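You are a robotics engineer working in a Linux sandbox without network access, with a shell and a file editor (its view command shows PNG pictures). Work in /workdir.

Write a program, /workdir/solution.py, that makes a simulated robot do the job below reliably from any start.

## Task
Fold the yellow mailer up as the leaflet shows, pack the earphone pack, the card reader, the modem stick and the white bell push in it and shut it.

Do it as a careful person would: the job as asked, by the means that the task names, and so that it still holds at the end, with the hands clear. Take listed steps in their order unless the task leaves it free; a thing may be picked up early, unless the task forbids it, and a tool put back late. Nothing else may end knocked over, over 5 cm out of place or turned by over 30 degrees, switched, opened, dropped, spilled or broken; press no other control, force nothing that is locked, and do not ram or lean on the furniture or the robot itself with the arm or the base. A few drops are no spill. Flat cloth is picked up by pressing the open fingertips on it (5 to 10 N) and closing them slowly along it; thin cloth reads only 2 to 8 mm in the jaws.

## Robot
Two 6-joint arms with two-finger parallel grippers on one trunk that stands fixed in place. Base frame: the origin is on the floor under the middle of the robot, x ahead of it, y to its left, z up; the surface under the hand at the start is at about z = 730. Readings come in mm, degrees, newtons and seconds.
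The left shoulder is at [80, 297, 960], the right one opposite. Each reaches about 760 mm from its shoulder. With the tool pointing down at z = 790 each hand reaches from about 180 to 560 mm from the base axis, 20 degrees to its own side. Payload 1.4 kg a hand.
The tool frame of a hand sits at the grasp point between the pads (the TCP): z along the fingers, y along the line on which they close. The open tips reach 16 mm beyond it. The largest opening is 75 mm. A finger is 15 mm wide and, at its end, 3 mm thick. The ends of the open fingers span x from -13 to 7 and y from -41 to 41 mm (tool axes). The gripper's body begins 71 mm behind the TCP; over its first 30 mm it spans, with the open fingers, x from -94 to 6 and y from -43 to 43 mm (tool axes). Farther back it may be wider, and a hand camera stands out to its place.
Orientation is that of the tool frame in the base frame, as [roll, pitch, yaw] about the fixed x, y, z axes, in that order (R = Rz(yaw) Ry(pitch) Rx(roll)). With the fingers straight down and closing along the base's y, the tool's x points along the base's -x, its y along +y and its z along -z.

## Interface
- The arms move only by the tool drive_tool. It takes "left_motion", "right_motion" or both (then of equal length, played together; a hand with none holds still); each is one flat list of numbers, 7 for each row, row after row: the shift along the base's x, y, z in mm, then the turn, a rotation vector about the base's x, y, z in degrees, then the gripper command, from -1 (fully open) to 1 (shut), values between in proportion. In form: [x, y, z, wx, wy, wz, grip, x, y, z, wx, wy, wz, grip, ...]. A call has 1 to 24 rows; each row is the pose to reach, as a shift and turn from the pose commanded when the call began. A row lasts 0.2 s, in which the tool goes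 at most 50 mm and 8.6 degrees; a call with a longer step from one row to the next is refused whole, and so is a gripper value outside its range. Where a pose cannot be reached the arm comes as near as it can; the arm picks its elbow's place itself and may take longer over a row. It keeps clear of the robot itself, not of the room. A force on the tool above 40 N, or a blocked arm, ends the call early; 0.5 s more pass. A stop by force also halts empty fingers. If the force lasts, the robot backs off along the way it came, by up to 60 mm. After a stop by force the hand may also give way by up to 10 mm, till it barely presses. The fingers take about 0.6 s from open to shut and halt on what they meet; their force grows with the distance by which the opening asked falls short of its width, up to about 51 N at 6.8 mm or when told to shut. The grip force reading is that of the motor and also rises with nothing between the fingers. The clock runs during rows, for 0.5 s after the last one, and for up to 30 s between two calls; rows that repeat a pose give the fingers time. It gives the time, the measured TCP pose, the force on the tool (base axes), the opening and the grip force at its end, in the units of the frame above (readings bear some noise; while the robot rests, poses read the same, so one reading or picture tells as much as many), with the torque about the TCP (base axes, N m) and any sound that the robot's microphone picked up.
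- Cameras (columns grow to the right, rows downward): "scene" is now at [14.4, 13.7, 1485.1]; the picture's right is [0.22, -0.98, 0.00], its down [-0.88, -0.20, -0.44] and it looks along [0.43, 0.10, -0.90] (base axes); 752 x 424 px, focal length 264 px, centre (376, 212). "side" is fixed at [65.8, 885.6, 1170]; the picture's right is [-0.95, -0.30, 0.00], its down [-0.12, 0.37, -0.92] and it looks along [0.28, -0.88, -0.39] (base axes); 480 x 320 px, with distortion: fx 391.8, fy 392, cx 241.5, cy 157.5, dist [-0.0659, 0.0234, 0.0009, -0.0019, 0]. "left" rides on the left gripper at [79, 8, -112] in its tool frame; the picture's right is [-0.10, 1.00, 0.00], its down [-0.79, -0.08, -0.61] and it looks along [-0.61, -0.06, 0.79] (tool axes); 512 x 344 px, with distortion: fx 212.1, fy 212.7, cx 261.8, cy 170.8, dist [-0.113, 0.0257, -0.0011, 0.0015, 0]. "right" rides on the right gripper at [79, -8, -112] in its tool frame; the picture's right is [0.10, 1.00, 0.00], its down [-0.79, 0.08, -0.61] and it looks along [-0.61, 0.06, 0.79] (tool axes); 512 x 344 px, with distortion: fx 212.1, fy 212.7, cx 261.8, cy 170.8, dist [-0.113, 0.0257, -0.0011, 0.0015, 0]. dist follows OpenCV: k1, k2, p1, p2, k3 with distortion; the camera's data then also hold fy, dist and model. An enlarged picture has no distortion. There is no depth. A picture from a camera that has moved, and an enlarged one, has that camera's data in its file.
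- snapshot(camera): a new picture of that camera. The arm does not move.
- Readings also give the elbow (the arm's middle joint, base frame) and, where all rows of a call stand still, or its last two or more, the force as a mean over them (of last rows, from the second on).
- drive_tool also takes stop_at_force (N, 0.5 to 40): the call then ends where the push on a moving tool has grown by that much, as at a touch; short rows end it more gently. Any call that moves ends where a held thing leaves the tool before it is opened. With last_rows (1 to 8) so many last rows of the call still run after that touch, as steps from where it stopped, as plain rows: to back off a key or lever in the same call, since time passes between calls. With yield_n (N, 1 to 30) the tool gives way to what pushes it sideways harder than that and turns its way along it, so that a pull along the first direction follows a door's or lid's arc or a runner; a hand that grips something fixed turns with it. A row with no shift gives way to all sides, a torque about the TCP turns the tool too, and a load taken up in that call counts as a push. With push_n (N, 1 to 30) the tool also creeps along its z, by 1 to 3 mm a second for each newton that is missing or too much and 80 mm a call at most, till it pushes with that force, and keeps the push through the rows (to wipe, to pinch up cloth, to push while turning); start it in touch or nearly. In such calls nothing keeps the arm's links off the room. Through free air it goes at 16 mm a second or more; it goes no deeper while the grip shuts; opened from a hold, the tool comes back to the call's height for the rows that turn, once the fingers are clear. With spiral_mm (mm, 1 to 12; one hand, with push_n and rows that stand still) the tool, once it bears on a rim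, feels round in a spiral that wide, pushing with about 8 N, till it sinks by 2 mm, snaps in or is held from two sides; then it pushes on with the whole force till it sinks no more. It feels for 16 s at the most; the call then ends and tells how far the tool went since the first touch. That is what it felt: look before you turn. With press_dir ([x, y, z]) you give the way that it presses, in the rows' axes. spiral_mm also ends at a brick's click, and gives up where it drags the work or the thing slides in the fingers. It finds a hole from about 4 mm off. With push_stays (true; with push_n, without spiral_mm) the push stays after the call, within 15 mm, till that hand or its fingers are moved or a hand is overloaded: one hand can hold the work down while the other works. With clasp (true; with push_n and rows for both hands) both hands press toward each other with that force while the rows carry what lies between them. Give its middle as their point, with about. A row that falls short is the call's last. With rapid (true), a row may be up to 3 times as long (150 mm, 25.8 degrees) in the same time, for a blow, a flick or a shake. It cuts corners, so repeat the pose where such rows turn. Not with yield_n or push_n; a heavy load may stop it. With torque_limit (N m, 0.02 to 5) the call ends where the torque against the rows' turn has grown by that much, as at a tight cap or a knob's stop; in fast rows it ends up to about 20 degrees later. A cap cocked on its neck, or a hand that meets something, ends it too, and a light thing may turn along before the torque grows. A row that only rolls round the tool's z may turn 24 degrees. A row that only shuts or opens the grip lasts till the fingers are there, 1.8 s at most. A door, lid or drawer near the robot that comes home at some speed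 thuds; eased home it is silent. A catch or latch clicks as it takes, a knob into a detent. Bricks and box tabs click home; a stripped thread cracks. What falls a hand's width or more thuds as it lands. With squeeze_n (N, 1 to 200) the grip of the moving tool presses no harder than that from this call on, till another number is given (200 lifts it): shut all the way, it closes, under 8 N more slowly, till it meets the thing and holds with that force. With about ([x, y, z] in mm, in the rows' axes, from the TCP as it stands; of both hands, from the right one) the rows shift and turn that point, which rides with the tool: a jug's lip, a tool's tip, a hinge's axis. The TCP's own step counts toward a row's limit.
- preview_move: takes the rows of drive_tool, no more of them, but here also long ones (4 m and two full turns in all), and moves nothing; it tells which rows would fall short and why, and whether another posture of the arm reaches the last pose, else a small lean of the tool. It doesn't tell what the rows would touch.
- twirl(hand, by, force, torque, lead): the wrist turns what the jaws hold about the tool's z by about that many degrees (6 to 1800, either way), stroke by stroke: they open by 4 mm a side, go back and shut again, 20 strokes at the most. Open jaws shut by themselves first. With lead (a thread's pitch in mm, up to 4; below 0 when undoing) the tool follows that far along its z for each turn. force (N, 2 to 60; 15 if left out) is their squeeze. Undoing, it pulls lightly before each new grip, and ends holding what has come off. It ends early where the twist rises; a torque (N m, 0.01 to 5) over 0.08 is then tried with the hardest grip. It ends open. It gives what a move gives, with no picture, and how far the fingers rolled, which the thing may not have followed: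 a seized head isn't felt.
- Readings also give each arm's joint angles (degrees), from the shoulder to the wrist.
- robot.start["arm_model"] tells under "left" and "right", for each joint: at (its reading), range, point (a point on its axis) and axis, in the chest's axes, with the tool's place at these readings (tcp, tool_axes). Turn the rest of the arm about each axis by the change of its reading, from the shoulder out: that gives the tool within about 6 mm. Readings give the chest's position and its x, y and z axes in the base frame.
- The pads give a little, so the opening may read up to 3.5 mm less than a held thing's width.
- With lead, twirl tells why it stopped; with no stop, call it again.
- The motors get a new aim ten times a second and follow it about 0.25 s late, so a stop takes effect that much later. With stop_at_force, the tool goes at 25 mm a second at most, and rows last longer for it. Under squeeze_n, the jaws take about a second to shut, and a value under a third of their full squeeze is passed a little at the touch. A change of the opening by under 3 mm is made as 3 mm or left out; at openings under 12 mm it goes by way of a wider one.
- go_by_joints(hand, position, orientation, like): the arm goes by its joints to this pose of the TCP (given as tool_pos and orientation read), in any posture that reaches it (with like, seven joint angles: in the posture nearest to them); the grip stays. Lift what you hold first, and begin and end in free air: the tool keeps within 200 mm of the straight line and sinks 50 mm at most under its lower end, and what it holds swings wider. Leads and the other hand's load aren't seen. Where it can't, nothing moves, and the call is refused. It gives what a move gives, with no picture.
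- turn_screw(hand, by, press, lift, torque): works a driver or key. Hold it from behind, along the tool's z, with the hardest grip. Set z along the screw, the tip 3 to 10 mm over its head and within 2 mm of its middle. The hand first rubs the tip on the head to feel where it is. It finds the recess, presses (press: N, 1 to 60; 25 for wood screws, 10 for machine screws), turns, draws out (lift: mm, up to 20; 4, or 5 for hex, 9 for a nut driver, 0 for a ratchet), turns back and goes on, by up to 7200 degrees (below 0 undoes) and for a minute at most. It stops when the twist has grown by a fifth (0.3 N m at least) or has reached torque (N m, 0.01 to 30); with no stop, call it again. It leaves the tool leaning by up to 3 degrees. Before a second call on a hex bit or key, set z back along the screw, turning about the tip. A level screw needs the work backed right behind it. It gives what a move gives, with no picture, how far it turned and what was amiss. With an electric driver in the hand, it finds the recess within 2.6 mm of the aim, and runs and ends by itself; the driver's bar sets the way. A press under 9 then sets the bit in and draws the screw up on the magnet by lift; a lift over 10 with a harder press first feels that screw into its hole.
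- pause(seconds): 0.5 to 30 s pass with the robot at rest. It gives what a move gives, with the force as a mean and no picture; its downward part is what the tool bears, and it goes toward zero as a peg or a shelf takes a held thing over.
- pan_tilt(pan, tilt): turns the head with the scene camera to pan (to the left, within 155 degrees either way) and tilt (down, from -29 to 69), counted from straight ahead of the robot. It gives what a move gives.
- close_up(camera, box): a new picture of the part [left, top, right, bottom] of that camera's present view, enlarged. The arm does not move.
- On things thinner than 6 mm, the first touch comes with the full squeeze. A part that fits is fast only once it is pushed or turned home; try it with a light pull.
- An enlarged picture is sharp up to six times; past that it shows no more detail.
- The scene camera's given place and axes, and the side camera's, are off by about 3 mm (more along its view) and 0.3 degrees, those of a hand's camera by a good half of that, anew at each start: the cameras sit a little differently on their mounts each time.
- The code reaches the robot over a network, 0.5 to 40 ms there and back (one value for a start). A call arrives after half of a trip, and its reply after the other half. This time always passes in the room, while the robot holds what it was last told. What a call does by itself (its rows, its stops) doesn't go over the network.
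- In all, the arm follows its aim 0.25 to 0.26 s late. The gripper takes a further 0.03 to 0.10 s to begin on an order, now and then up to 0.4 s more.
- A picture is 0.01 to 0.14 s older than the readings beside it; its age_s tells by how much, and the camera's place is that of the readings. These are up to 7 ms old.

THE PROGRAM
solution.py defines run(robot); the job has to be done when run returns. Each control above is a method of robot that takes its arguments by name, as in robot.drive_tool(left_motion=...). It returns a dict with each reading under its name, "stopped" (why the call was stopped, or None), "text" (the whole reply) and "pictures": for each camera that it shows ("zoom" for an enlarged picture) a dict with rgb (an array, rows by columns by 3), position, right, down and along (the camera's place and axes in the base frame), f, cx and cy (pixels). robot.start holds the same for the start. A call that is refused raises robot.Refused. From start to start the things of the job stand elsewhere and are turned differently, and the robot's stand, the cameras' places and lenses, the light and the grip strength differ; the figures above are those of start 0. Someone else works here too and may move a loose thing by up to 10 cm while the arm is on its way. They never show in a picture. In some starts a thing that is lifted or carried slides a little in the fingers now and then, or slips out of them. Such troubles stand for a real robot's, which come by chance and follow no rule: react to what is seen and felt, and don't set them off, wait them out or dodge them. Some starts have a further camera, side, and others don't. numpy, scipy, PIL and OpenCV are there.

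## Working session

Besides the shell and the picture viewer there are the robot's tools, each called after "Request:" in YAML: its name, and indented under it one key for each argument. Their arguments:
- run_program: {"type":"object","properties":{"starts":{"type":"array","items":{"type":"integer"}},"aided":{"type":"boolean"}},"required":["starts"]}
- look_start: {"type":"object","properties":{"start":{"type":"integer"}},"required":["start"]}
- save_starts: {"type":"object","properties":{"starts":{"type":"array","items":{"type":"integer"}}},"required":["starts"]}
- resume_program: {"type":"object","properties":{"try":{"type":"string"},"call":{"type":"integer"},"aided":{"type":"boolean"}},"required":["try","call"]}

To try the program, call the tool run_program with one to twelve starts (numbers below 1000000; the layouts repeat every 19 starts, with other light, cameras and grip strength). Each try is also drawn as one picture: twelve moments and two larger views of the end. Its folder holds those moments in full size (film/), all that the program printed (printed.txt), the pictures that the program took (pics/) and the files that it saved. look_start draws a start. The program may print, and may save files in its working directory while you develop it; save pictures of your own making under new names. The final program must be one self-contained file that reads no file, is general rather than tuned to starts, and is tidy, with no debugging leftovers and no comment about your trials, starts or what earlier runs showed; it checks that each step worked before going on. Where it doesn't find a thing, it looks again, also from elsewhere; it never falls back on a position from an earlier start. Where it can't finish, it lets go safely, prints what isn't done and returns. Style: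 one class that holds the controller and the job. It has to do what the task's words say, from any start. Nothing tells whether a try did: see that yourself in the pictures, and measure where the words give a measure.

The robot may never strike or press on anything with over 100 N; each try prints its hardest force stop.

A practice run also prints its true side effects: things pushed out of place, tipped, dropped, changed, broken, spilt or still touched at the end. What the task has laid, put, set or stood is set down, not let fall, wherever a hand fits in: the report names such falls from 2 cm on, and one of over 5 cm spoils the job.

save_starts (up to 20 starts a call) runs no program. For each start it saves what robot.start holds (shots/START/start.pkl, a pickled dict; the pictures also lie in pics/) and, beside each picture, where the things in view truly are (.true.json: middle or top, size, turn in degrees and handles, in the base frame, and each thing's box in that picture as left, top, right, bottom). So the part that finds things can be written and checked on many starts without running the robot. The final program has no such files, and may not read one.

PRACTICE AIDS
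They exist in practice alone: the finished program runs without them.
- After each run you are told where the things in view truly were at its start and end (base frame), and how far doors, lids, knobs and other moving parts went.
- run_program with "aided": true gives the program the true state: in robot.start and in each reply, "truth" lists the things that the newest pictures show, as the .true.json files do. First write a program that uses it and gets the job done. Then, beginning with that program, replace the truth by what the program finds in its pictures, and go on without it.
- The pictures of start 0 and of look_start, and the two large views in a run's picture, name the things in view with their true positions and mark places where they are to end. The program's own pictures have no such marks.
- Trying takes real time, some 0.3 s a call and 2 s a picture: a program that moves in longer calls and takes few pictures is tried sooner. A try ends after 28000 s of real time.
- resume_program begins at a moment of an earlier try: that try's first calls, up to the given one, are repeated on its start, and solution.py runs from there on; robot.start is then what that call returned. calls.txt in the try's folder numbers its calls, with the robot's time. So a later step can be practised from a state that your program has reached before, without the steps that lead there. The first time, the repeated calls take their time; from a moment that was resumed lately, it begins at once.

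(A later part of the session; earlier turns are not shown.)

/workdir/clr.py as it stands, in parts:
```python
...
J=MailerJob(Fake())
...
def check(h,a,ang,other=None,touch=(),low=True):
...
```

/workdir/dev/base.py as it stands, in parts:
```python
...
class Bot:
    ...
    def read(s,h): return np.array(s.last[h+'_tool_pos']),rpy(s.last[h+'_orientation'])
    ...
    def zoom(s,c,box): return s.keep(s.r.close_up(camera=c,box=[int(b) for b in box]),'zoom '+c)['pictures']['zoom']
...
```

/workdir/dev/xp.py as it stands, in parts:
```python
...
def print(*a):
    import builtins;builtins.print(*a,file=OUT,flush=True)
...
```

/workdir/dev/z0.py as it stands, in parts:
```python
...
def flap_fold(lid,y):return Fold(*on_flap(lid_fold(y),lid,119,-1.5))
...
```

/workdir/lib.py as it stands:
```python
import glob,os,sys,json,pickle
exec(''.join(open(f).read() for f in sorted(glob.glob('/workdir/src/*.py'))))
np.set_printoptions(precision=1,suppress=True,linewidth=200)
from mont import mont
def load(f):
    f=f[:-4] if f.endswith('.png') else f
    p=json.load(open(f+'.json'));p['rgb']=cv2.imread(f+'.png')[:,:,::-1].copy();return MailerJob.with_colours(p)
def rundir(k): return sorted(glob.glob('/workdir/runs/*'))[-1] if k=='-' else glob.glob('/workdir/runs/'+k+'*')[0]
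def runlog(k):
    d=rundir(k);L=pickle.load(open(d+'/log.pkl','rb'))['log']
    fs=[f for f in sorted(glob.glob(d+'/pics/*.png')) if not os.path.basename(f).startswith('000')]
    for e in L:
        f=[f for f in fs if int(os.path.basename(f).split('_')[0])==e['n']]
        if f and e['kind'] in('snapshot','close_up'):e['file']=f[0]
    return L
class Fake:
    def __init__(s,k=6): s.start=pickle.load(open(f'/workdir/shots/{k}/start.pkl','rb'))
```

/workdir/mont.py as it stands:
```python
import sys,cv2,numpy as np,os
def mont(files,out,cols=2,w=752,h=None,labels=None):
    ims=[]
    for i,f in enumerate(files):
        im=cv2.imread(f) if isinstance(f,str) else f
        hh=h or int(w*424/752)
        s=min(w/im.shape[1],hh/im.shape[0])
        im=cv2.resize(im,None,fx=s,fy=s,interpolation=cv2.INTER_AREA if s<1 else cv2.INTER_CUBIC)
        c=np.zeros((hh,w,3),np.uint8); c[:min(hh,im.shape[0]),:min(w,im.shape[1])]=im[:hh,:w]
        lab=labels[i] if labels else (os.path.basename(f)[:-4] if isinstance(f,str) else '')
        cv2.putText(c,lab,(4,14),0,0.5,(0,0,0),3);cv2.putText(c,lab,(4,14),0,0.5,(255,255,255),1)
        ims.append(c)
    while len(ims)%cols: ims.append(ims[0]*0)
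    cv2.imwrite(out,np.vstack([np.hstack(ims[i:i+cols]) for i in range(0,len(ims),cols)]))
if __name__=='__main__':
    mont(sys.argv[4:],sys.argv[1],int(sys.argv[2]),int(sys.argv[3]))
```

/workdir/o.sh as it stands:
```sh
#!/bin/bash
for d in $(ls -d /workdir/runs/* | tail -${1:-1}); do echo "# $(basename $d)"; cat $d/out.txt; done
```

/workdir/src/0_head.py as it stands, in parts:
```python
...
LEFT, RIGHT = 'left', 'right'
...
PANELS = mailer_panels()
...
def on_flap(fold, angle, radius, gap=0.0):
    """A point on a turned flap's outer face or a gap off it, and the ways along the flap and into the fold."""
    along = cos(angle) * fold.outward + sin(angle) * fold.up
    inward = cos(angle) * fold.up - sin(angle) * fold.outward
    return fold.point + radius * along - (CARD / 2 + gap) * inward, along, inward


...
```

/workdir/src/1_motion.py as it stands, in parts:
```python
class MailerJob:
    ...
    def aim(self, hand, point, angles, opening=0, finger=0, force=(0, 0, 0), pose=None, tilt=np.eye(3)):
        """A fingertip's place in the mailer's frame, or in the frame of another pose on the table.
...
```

Request:
resume_program:
  try: "053_start6"
  call: 287
  aided: true

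```text
start 6: the program ran to its end; ended at 476 s after 44 calls; force stops 0; side effects: none; picture: runs/054_start6/film.png
truly, at the start (base frame, mm): yellow mailer middle [389.0, -10.0, 731.0], turned -91.0 degrees; earphone pack middle [549.0, -370.0, 738.0], turned 3.0 degrees; yellow mailer inside top [393.0, -11.0, 733.0], turned -91.0 degrees; card reader middle [543.0, -234.0, 738.0], turned -74.0 degrees; modem stick middle [475.0, 277.0, 738.0], turned 90.0 degrees; white bell push middle [624.0, 239.0, 739.0], turned 139.0 degrees; yellow mailer right wall top middle [384.0, -175.0, 731.0], turned to 0.0 degrees (shut 90.0, open 0.0); yellow mailer right inner wall middle [384.0, -210.0, 731.0], turned to 0.0 degrees (shut 90.0, open 0.0); yellow mailer right outer wall middle [385.0, -140.0, 731.0], turned to 0.0 degrees (shut 90.0, open 0.0); yellow mailer right front ear middle [294.0, -130.0, 731.0], turned to -0.0 degrees (shut 90.0, open 0.0); yellow mailer right back ear middle [477.0, -135.0, 731.0], turned to 0.0 degrees (shut 90.0, open 0.0); yellow mailer front wall middle [296.0, -8.0, 731.0], turned to 0.0 degrees (shut 90.0, open 0.0); yellow mailer back wall middle [482.0, -13.0, 731.0], turned to -0.0 degrees (shut 90.0, open 0.0); yellow mailer right lid wing middle [571.0, -126.0, 731.0], turned to 0.0 degrees (shut 90.0, open 0.0); yellow mailer lid middle [573.0, -15.0, 731.0], turned to -0.0 degrees (shut 90.0, open 0.0); yellow mailer left front ear middle [300.0, 114.0, 731.0], turned to -0.0 degrees (shut 90.0, open 0.0)
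truly, at the end (base frame, mm): yellow mailer middle [364.0, 15.0, 731.0], turned -97.0 degrees; earphone pack middle [549.0, -370.0, 738.0], turned 3.0 degrees; yellow mailer inside top [368.0, 15.0, 733.0], turned -97.0 degrees; card reader middle [543.0, -234.0, 738.0], turned -74.0 degrees; modem stick middle [475.0, 277.0, 738.0], turned 90.0 degrees; white bell push middle [624.0, 239.0, 739.0], turned 139.0 degrees; yellow mailer left wall top middle [375.0, 110.0, 795.0], turned to 88.4 degrees (shut 90.0, open 0.0); yellow mailer left lid wing middle [371.0, 98.0, 811.0], turned to 98.9 degrees (shut 90.0, open 0.0); yellow mailer left outer wall middle [375.0, 113.0, 763.0], turned to 89.6 degrees (shut 90.0, open 0.0); yellow mailer left inner wall middle [375.0, 106.0, 764.0], turned to 90.9 degrees (shut 90.0, open 0.0); yellow mailer right wall top middle [353.0, -79.0, 795.0], turned to 83.9 degrees (shut 90.0, open 0.0); yellow mailer right lid wing middle [351.0, -69.0, 811.0], turned to 95.3 degrees (shut 90.0, open 0.0); yellow mailer right outer wall middle [353.0, -83.0, 763.0], turned to 89.6 degrees (shut 90.0, open 0.0); yellow mailer right inner wall middle [354.0, -76.0, 764.0], turned to 95.4 degrees (shut 90.0, open 0.0); yellow mailer tuck flap middle [322.0, 20.0, 891.0], turned to -45.2 degrees (shut 90.0, open 0.0); yellow mailer lid middle [375.0, 14.0, 829.0], turned to 53.7 degrees (shut 90.0, open 0.0)
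truly, parts that move: yellow mailer right wall top turns from 90 (shut) to 0 (open) degrees: 0 at the start, 0 to 83.9 on the way, 83.9 at the end; yellow mailer right inner wall turns from 90 (shut) to 0 (open) degrees: 0 at the start, 0 to 95.9 on the way, 95.4 at the end; yellow mailer right outer wall turns from 90 (shut) to 0 (open) degrees: 0 at the start, 0 to 90.4 on the way, 89.6 at the end; yellow mailer right front ear turns from 90 (shut) to 0 (open) degrees: -0 at the start, -0 to 90.1 on the way, 89.5 at the end; yellow mailer right back ear turns from 90 (shut) to 0 (open) degrees: 0 at the start, 0 to 90.1 on the way, 90.1 at the end; yellow mailer front wall turns from 90 (shut) to 0 (open) degrees: 0 at the start, 0 to 91.2 on the way, 89.4 at the end; yellow mailer back wall turns from 90 (shut) to 0 (open) degrees: -0 at the start, -0 to 91.2 on the way, 91.2 at the end; yellow mailer right lid wing turns from 90 (shut) to 0 (open) degrees: 0 at the start, 0 to 161.9 on the way, 95.3 at the end
```

```bash
cd /workdir && cat > zv.py <<'E'
import glob,sys
from mont import mont
d=sorted(glob.glob('/workdir/runs/*'))[-1];n=int(sys.argv[1]);fs=sorted(glob.glob(d+'/pics/*zoom.png'))[-n:];mont(fs,'/workdir/v/a.png',min(n,4),400,256)
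E
./o.sh | sed 's/left back ear.*left top=.. //; s/right back ear.*right top=.. //'; python3 zv.py 4
```

```text
# 054_start6
290 over rim r [-5.8 95.  70.1] F [-4  3  3] o9 M[367, -1, 731],-3,t0 fl=38 lwi=99 rwi=96
293 on rim r [-5.9 94.6 63.9] F [ 1  5 19] o10 M[367, -1, 731],-3,t0 fl=38 rwi=96
293 == rim t=438 M[367, -1, 731],-3,t0 fl=38 rwi=96
295 hook l [ 87.9  22.5 174.2] F [ 6 -4  2] o75 M[367, 0, 731],-3,t0 fl=51 lwi=99 li=2 rwi=96
297 lid0 l [ 61.7  22.1 153.7] F [ 5 -3  2] o75 M[367, 0, 731],-3,t0 fl=62 lwi=99 li=9 rwi=96
299 lid15 l [ 29.7  24.  144.2] F [ 5 -3  1] o75 M[367, 0, 731],-2,t0 fl=49 lwi=99 li=22 rwi=96
301 lid30 l [  6.1  29.9 139.3] F [6 0 1] o75 M[354, 4, 731],3,t0 fl=40 lwi=99 li=26 rwi=96
303 lid42 l [ -2.2  29.2 133.8] F [-6  4  2] o75 M[352, 4, 731],4,t0 fl=39 lwi=99 li=33 rwi=96
305 lid48 l [ 14.2  32.  142.1] F [-2  5  6] o75 M[352, 4, 731],4,t0 fl=28 lwi=99 li=18 rwi=96
305 == lid t=451 M[352, 4, 731],4,t0 fl=28 lwi=99 li=18 rwi=96
306 STOP stopped in row 3 (left hand): the held thing left the tool; the commanded pose is now the measured one []
309 STOP stopped in row 3 (left hand): the held thing left the tool; the commanded pose is now the measured one []
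310 roll45,45 l [-57.8  25.5 155.5] F [0 1 3] o52 M[347, 3, 731],3,t0 fl=-17 lwi=99 li=31 rwi=96
312 roll45,70 l [-56.5  22.3 135.7] F [0 0 3] o50 M[348, 3, 732],3,t0 fl=-4 lwi=99 li=34 rwi=95
314 roll45,95 l [-48.   23.1 118.6] F [ 3 -4  2] o41 M[354, 5, 732],0,t0 fl=12 lwi=99 li=40 rwi=95
316 roll48,116 l [-46.5  28.   93.9] F [0 2 4] o38 M[363, 7, 731],-1,t0 fl=17 lwi=99 li=54 rwi=95
318 roll60,116 l [-52.   29.9  72.8] F [1 0 6] o38 M[362, 7, 732],-2,t1 fl=16 lwi=99 li=66 rwi=95
319 STOP None ["row 4 (row 4: the arm would meet the robot's body; short by 7.0 mm and 4.0 degrees)"]
320 roll72,116 l [-49.6  30.4  63.5] F [ 0 -1  6] o36 M[362, 6, 732],-3,t0 fl=13 lwi=99 li=74 rwi=95
321 == tucked t=463 M[362, 6, 732],-3,t0 fl=13 lwi=99 li=74 rwi=95
323 open l [-23.3  24.4  80.5] F [-4  2  6] o51 M[365, 2, 731],-3,t0 fl=-72 lwi=99 li=81 rwi=95
325 shut l [-25.8  23.5  64.6] F [-2  2 23] o50 M[364, 2, 731],-3,t0 fl=-87 lwi=99 li=92 rwi=95
330 look [365.9  12.6  -7.6] back=91 flap=-45 front=89 left wing=99 lid=54 right wing=95
331 end t=476 real=81
```

View /workdir/v/a.png

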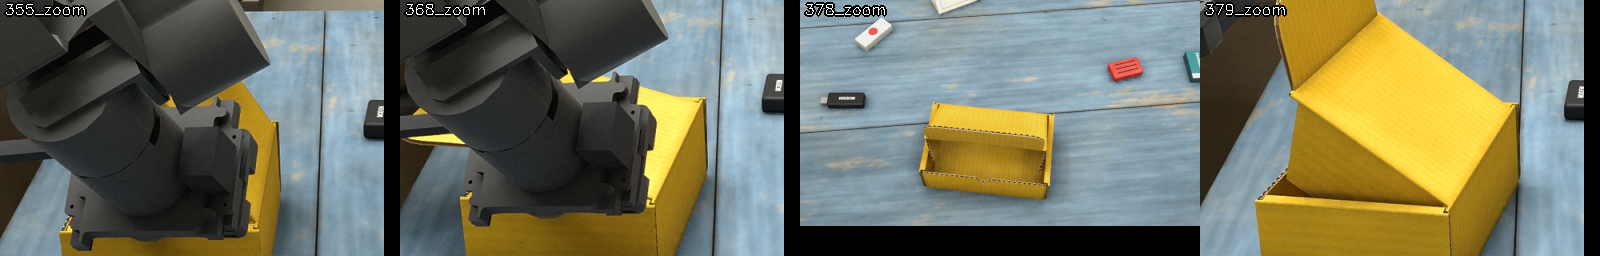

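```bash
cd /workdir
cat > t1.py <<'E'
from clr import *
exec(open('dev/z0.py').read())
A={k:90 for k in PANELS if k not in('base','lid','flap') and 'wing' not in k}
def pf(l,f,b,y,r): return J.aim(LEFT,on_flap(flap_fold(l,y),f,r,-1.5)[0],(-90,-l-f,b))
for pose in((370,0,0),(420,0,0),(460,0,0),(420,-60,0),(420,0,-25),(420,-60,-25)):
 J.pose=np.array(pose,float);o=[]
 for b in(-30,-15,0,15):
  for y in(-40,10):
    fm=max([0]+[f for f in range(60,131,5) if min(check(LEFT,pf(0,f,b,y,25),{**A,'flap':f},None,('flap',)).values())>3])
    lm=max([0]+[l for l in range(10,71,5) if min(check(LEFT,pf(l,65,b,y,25),{**A,'flap':65,'lid':l},None,('flap',)).values())>3])
    o.append((fm,lm,b,y))
 print(pose,sorted(o)[::-1][:4])
E
python3 t1.py
```

```text
(370, 0, 0) [(90, 20, -15, -40), (85, 20, 15, 10), (85, 20, 15, -40), (85, 20, 0, 10)]
(420, 0, 0) [(95, 20, 0, -40), (90, 20, 15, -40), (90, 20, 0, 10), (90, 20, -15, -40)]
(460, 0, 0) [(95, 25, 15, -40), (95, 25, 0, -40), (95, 25, -15, -40), (90, 25, 0, 10)]
(420, -60, 0) [(95, 25, -15, -40), (95, 20, 15, -40), (95, 20, 0, 10), (95, 20, 0, -40)]
(420, 0, -25) [(95, 20, -30, -40), (90, 20, 0, -40), (90, 20, -15, -40), (85, 20, 0, 10)]
(420, -60, -25) [(95, 20, 0, -40), (95, 20, -15, -40), (95, 20, -30, -40), (90, 20, 15, 10)]
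```

```bash
cd /workdir && ls && wc -l src/* dev/*
```

```text
cal1.py
cal2.py
clr.py
cmdat.py
d1.py
d2.py
d3.py
dev
kin_check.py
lib.py
mk.sh
mont.py
o.sh
ortho.py
pics
plate.py
pv.py
room.py
runs
shots
solution.py
src
start0
stiff.py
summ.py
t1.py
t2.py
trk.py
util.py
v
zv.py
  219 src/0_head.py
  116 src/1_motion.py
  137 src/2_vision.py
  167 src/3_job.py
   86 dev/base.py
   28 dev/e1.py
   13 dev/e2.py
   88 dev/h.py
    1 dev/res.py
   87 dev/vis.py
    5 dev/x1.py
    7 dev/x2.py
   16 dev/x3.py
   22 dev/x4.py
   15 dev/x5.py
    9 dev/x6.py
   12 dev/x7.py
   46 dev/x8.py
   48 dev/x9.py
   46 dev/xp.py
   10 dev/y1.py
   27 dev/y2.py
   21 dev/y3.py
   12 dev/y4.py
   58 dev/z0.py
   61 dev/z1.py
 1357 total
```

```bash
cd /workdir && cat src/0_head.py src/1_motion.py
```

```text
"""Fold the yellow mailer, pack the four things in it and shut it.

Lengths are in mm, angles in degrees, forces in N. The mailer's own frame has its origin on the table
under the middle of the base, x toward the lid and y to the left. Moves are written for the left hand
and mirrored for the right one.
"""
from collections import namedtuple

import cv2
import numpy as np
from scipy.spatial.transform import Rotation

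LEFT, RIGHT = 'left', 'right'
HANDS = (LEFT, RIGHT)
SIDE = {LEFT: 1, RIGHT: -1}
OTHER = {LEFT: RIGHT, RIGHT: LEFT}
TABLE = 730.0
CARD = 3.0
FULL = 75.0
WORK_POSE = np.array([356.0, 0, 0])
DOWN = np.diag([-1.0, 1.0, -1.0])

JOINT_LOW = np.array([-148, -88, 18, -88, 2, -118.0])
JOINT_HIGH = np.array([173, 118, 175, 88, 178, 118.0])
JOINT_HOME = np.array([0, 0, 90, 90, 90, 0.0])
JOINT_POINTS = np.array([[60, 0, 919.1], [80, 0, 960], [80, 0, 1224], [325, 0, 1284], [364.5, 0, 1210], [325, 0, 1174.7]])
STIFFNESS = np.array([80, 75, 80, 20, 20, 20.0])
STICTION = np.array([0.24, 0.74, 0.57, 0.48, 0.44, 0.48])
ARM_PRIOR = np.array([3] * 6 + [6, 6, 3] + [2.5] * 3 + [0.5, 0.5, 0.7])

# A fingertip's place: point, the tool's rotation, opening, the tip's shift along the jaws, push.
Aim = namedtuple('Aim', 'point rotation opening shift force')
Panel = namedtuple('Panel', 'parent hinge axis outline')
# A fold: a point on the crease, and the way that the flap points at 0 and at 90 degrees.
Fold = namedtuple('Fold', 'point outward up')
X, Y, Z = np.eye(3)


def rot(vector):
    return cv2.Rodrigues(np.radians(np.array(vector, float)))[0]


def rx(angle):
    return rot([angle, 0, 0])


def ry(angle):
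    return rot([0, angle, 0])


def rz(angle):
    return rot([0, 0, angle])


def rotvec(matrix):
    return np.degrees(Rotation.from_matrix(matrix).as_rotvec())


def sin(angle):
    return np.sin(np.radians(angle))


def cos(angle):
    return np.cos(np.radians(angle))


def between(a, b, part):
    """The aim that lies this part of the way from one aim to another."""
    turn = rot(part * rotvec(b.rotation @ a.rotation.T)) @ a.rotation
    return Aim(*[u + part * (v - u) for u, v in zip(a, b)])._replace(rotation=turn)


def chain(hand, joints):
    """The tool's place and rotation, and a point on each joint's axis and that axis."""
    side = SIDE[hand]
    homes = JOINT_POINTS + [0, 300 * side, 0]
    directions = np.array([[0, 0, -side], [0, 1, 0], [0, 1, 0], [0, 1, 0], [side, 0, 0], [0, 0, side]], float)
    turn, shift, points, axes = np.eye(3), np.zeros(3), [], []
    for home, direction, angle in zip(homes, directions, joints - JOINT_HOME):
        points.append(turn @ home + shift)
        axes.append(turn @ direction)
        step = rot(direction * angle)
        shift = shift + turn @ (home - step @ home)
        turn = turn @ step
    return turn @ [281, 300 * side, 1043.7] + shift, turn @ DOWN, np.array(points), np.array(axes)


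def inverse(hand, place, rotation, joints):
    """Joint angles near the given ones that bring the tool to this pose."""
    for _ in range(40):
        at, turn, points, axes = chain(hand, joints)
        miss = np.r_[place - at, 200 * np.radians(rotvec(rotation @ turn.T))]
        if np.abs(miss).max() < 0.05:
            break
        jacobian = np.vstack([np.cross(axes, at - points).T, 200 * axes.T])
        step = np.degrees(np.linalg.solve(jacobian.T @ jacobian + 25 * np.eye(6), jacobian.T @ miss))
        joints = joints + step * min(1, 20 / np.abs(step).max())
    return joints


def arm_errors(hand, joints):
    """How joint offsets, a shifted base, a shifted tool and a tilted base displace and turn the tool."""
    at, turn, points, axes = chain(hand, joints)
    shift = np.hstack([np.radians(np.cross(axes, at - points).T), np.eye(3), turn,
                       np.radians(np.cross(np.eye(3), at - points[0]).T)])
    return np.vstack([shift, np.hstack([axes.T, np.zeros((3, 6)), np.eye(3)])])


def mailer_panels():
    """The flat blank as a tree of hinged panels."""
    def mirrored(outline):
        return [(x, -y) for x, y in reversed(outline)]

    def both(outline):
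        return outline + mirrored(outline)

    panels = {
        'base': Panel(None, (0, 0), (1, 0), both([(-61.5, 98.2), (61.5, 98.2)])),
        'front': Panel('base', (-61.5, 0), (0, 1), both(
            [(-113.5, 2), (-115, 5.6), (-118.6, 9.2), (-124.3, 11), (-124.3, 95.3), (-61.5, 95.3)])),
        'back': Panel('base', (61.5, 0), (0, -1), both([(61.5, 95.3), (124.5, 95.3)])),
        'lid': Panel('back', (124.5, 0), (0, -1), both([(124.5, 87.7), (243.5, 87.7)])),
        'flap': Panel('lid', (243.5, 0), (0, -1), both(
            [(243.5, 82.3), (279, 82.3), (287.5, 80.5), (294.5, 76), (299, 69), (300.8, 60.5)])),
    }
    for hand, side in SIDE.items():
        for name, parent, y, outline in (
                ('front ear', 'front', 95.3,
                 [(-122.3, 95.3), (-120.3, 127), (-106.5, 152.3), (-69, 152.3), (-64.3, 148), (-64.3, 95.3)]),
                ('back ear', 'back', 95.3,
                 [(64.5, 95.3), (64.5, 148), (69, 152.3), (106.5, 152.3), (120.5, 127), (122.3, 95.3)]),
                ('wing', 'lid', 87.7, [(127, 87.7), (128.7, 96), (132.8, 105), (140, 114), (152, 125), (165, 133.5),
                                       (178, 140.7), (218.8, 140.7), (237.4, 87.7)]),
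                ('outer', 'base', 98.2,
                 [(-61.5, 98.2), (-63.2, 104), (-63.2, 161.5), (63.2, 161.5), (63.2, 104), (61.5, 98.2)]),
                ('top', hand + ' outer', 161.5, [(-58.8, 161.5), (-58.6, 168.3), (58.6, 168.3), (58.8, 161.5)]),
                ('inner', hand + ' top', 168.3, [(-58.6, 168.3), (-55.7, 229), (55.7, 229), (58.6, 168.3)])):
            panels[f'{hand} {name}'] = Panel(parent, (0, y * side), (side, 0), outline if side > 0 else mirrored(outline))
    return {name: panel._replace(outline=np.array(panel.outline, float)) for name, panel in panels.items()}


PANELS = mailer_panels()


def panel_frames(pose, angles):
    """For each panel the rotation and shift that take the flat blank's points to the base frame."""
    frames = {'base': (rz(pose[2]), np.array([pose[0], pose[1], TABLE + CARD / 2]))}
    for name, panel in PANELS.items():
        if panel.parent:
            turn, shift = frames[panel.parent]
            fold, hinge = rot(np.r_[panel.axis, 0] * angles.get(name, 0)), np.r_[panel.hinge, 0]
            frames[name] = turn @ fold, shift + turn @ (hinge - fold @ hinge)
    return frames


def on_flap(fold, angle, radius, gap=0.0):
    """A point on a turned flap's outer face or a gap off it, and the ways along the flap and into the fold."""
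    along = cos(angle) * fold.outward + sin(angle) * fold.up
    inward = cos(angle) * fold.up - sin(angle) * fold.outward
    return fold.point + radius * along - (CARD / 2 + gap) * inward, along, inward


def inside(outline, points):
    a, b, x, y = outline, np.roll(outline, -1, 0), points[..., :1], points[..., 1:2]
    with np.errstate(all='ignore'):
        crossing = a[:, 0] + (y - a[:, 1]) * (b[:, 0] - a[:, 0]) / (b[:, 1] - a[:, 1])
        return (((a[:, 1] > y) != (b[:, 1] > y)) & (x < crossing)).sum(-1) % 2 == 1


def rim(outline, step):
    """Points along an outline, each with its outward direction."""
    after = np.roll(outline, -1, 0)
    sense = np.sign(np.sum(outline[:, 0] * after[:, 1] - outline[:, 1] * after[:, 0]))
    rows = []
    for a, b in zip(outline, after):
        length = np.linalg.norm(b - a)
        count, (x, y) = int(round(length / step)), sense * (b - a) / length
        rows += [np.r_[a + (b - a) * (i + 0.5) / count, y, -x] for i in range(count)]
    return np.array(rows)


def blank_rim(step):
    """The same for the outer edge of the whole flat blank, without the tabs."""
    rows = np.vstack([rim(panel.outline, step) for panel in PANELS.values()])
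    for reach in (1.5, 5.5):
        rows = rows[~np.any([inside(p.outline, rows[:, :2] + reach * rows[:, 2:]) for p in PANELS.values()], 0)]
    return rows[~((np.abs(rows[:, 1]) > 228) & (np.abs(np.abs(rows[:, 0]) - 32) < 14))]


def project(picture, points):
    offset = points - picture['position']
    depth = offset @ picture['along']
    depth = np.where(depth > 5, depth, np.nan)
    x, y = offset @ picture['right'] / depth, offset @ picture['down'] / depth
    if picture.get('dist') is not None:
        k1, k2, p1, p2, k3 = picture['dist']
        r = x * x + y * y
        gain = 1 + k1 * r + k2 * r * r + k3 * r ** 3
        x, y = x * gain + 2 * p1 * x * y + p2 * (r + 2 * x * x), y * gain + p1 * (r + 2 * y * y) + 2 * p2 * x * y
    return np.stack([picture['cx'] + picture['f'] * x, picture['cy'] + picture.get('fy', picture['f']) * y], -1) - 0.5


def displaced(picture, change, about):
    """The picture with its camera shifted by change[:3] and turned by change[3:] about a point."""
    turn = rot(change[3:])
    axes = {key: turn @ picture[key] for key in ('right', 'down', 'along')}
    return {**picture, **axes, 'position': about + change[:3] + turn @ (picture['position'] - about)}


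def sample(image, pixels):
    pixels = np.nan_to_num(pixels, nan=-9).astype(np.float32)
    return cv2.remap(image, pixels[..., 0], pixels[..., 1], cv2.INTER_LINEAR,
                     borderMode=cv2.BORDER_CONSTANT, borderValue=(np.nan,) * 4)


class Unfinished(Exception):
    """A step that did not work even when tried again."""


class MailerJob:
    def __init__(self, robot):
        self.robot = robot
        self.now = robot.start
        self.pose = np.zeros(3)
        self.angles = {}
        self.scene = None
        self.scene_error = np.zeros(6)
        self.arm = {hand: np.zeros(len(ARM_PRIOR)) for hand in HANDS}
        self.aims, self.ordered, self.joints, self.slack = {}, {}, {}, {}
        self.adrift = set()
        for hand in HANDS:
            self.take_reading(hand)

    # ------------------------------------------------------------------ moving the arms

    def call(self, control, **arguments):
        reply = getattr(self.robot, control)(**arguments)
        if 'left_tool_pos' in reply:
            self.now = reply
        return reply

    def read_joints(self, hand):
        return np.delete(self.now[hand + '_joint angles'], 2)

    def read_tool(self, hand):
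        turn = Rotation.from_euler('xyz', self.now[hand + '_orientation'], degrees=True).as_matrix()
        return np.array(self.now[hand + '_tool_pos'], float), turn

    def true_tool(self, hand):
        place, turn = self.read_tool(hand)
        error = arm_errors(hand, self.read_joints(hand)) @ self.arm[hand]
        return place + error[:3], rot(error[3:]) @ turn

    def take_reading(self, hand):
        """Go on from where the hand is, as the robot does after a stop."""
        place, turn = self.true_tool(hand)
        opening = self.aims[hand].opening if hand in self.aims else FULL
        self.aims[hand] = Aim(place + turn @ [-1, 0, 16], turn, opening, 0, np.zeros(3))
        self.ordered[hand] = self.read_tool(hand)
        self.joints[hand] = self.read_joints(hand)
        self.slack[hand] = np.zeros(6)

    def aim(self, hand, point, angles, opening=0, finger=0, force=(0, 0, 0), pose=None, tilt=np.eye(3)):
        """A fingertip's place in the mailer's frame, or in the frame of another pose on the table.

        angles: the yaw, the tilt of the jaws' line and the tilt about that line. At yaw 0 the jaws close
        along y and finger 1 is the outer one; at yaw -90 they close along x and finger 1 is the far one.
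        """
        pose = self.pose if pose is None else pose
        mirror = np.diag([1, SIDE[hand], 1])
        frame = rz(pose[2]) @ mirror
        turn = frame @ tilt @ rz(angles[0]) @ rx(-angles[1]) @ ry(-angles[2]) @ DOWN @ mirror
        return Aim(frame @ point + [pose[0], pose[1], TABLE], turn, opening, SIDE[hand] * finger * opening / 2, frame @ force)

    def tip(self, hand, finger=0):
        """Where that fingertip is now, in the same terms."""
        place, turn = self.true_tool(hand)
        point = place + turn @ [-1, SIDE[hand] * finger * self.now[hand + '_opening'] / 2, 16]
        return rz(-self.pose[2]) @ (point - [self.pose[0], self.pose[1], TABLE]) * [1, SIDE[hand], 1]

    def order(self, hand, aim):
        """The pose to command so that the soft, sticking arm really comes to the aim and pushes as asked."""
        tip = np.array([-1, aim.shift, 16])
        error = arm_errors(hand, self.joints[hand]) @ self.arm[hand]
        joints = inverse(hand, aim.point - aim.rotation @ tip - error[:3], rot(-error[3:]) @ aim.rotation, self.joints[hand])
        at, turn, points, axes = chain(hand, joints)
        joints = joints + np.degrees(np.cross(axes, at + turn @ tip - points) @ aim.force / 1000 / STIFFNESS)
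        self.slack[hand] = np.clip(self.slack[hand] + (joints - self.joints[hand]) / 0.2, -1, 1)
        self.joints[hand] = joints = np.clip(joints, JOINT_LOW + 2, JOINT_HIGH - 2)
        return chain(hand, joints + self.slack[hand] * STICTION)[:2]

    def move(self, paths, speed=1.0, wait=0, **options):
        """Take each hand through its aims, the hands in step with each other. False if the robot stopped."""
        paths = {hand: [path] if isinstance(path, Aim) else path for hand, path in paths.items()}
        rows = {hand: [] for hand in paths}
        for index in range(max(len(path) for path in paths.values())):
            legs = {hand: (self.aims[hand], path[min(index, len(path) - 1)]) for hand, path in paths.items()}
            count = int(np.ceil(max(max(np.linalg.norm(b.point - a.point) / 30, np.linalg.norm(b.force - a.force) / 8,
                                        np.linalg.norm(rotvec(b.rotation @ a.rotation.T)) / 6, 0.01)
                                    for a, b in legs.values()) / speed))
            for hand, (a, b) in legs.items():
                for part in np.linspace(0, 1, count + 1)[1:]:
                    aim = between(a, b, part)
                    rows[hand].append((*self.order(hand, aim), aim.opening))
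                self.aims[hand] = b
        return self.drive({hand: path + path[-1:] * wait for hand, path in rows.items()}, **options)

    def drive(self, rows, **options):
        for first in range(0, len(next(iter(rows.values()))), 24):
            motions = {}
            for hand, path in rows.items():
                (place, turn), part = self.ordered[hand], path[first:first + 24]
                motions[hand + '_motion'] = [float(value) for at, to, opening in part
                                             for value in (*(at - place), *rotvec(to @ turn.T), 1 - 2 * opening / FULL)]
                self.ordered[hand] = part[-1][:2]
            reply = self.call('drive_tool', **motions, rapid=True, **options)
            if reply['stopped'] or any('out of reach' in key for key in reply):
                for hand in HANDS if reply['stopped'] else rows:
                    self.take_reading(hand)
                    self.adrift.add(hand)
                return False
        return True

    def parked(self, hand):
        return self.aim(hand, (300, 400, 170), (0, 0, 10), FULL, pose=np.zeros(3))

    def rest_exactly(self, hand):
        """Park by an absolute move, which also settles what the robot takes as its commanded pose."""
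        aim = self.parked(hand)
        place, turn = self.order(hand, aim)
        self.call('go_by_joints', hand=hand, position=place.tolist(),
                  orientation=Rotation.from_matrix(turn).as_euler('xyz', degrees=True).tolist())
        self.aims[hand], self.ordered[hand] = aim, (place, turn)
        self.adrift.discard(hand)
```

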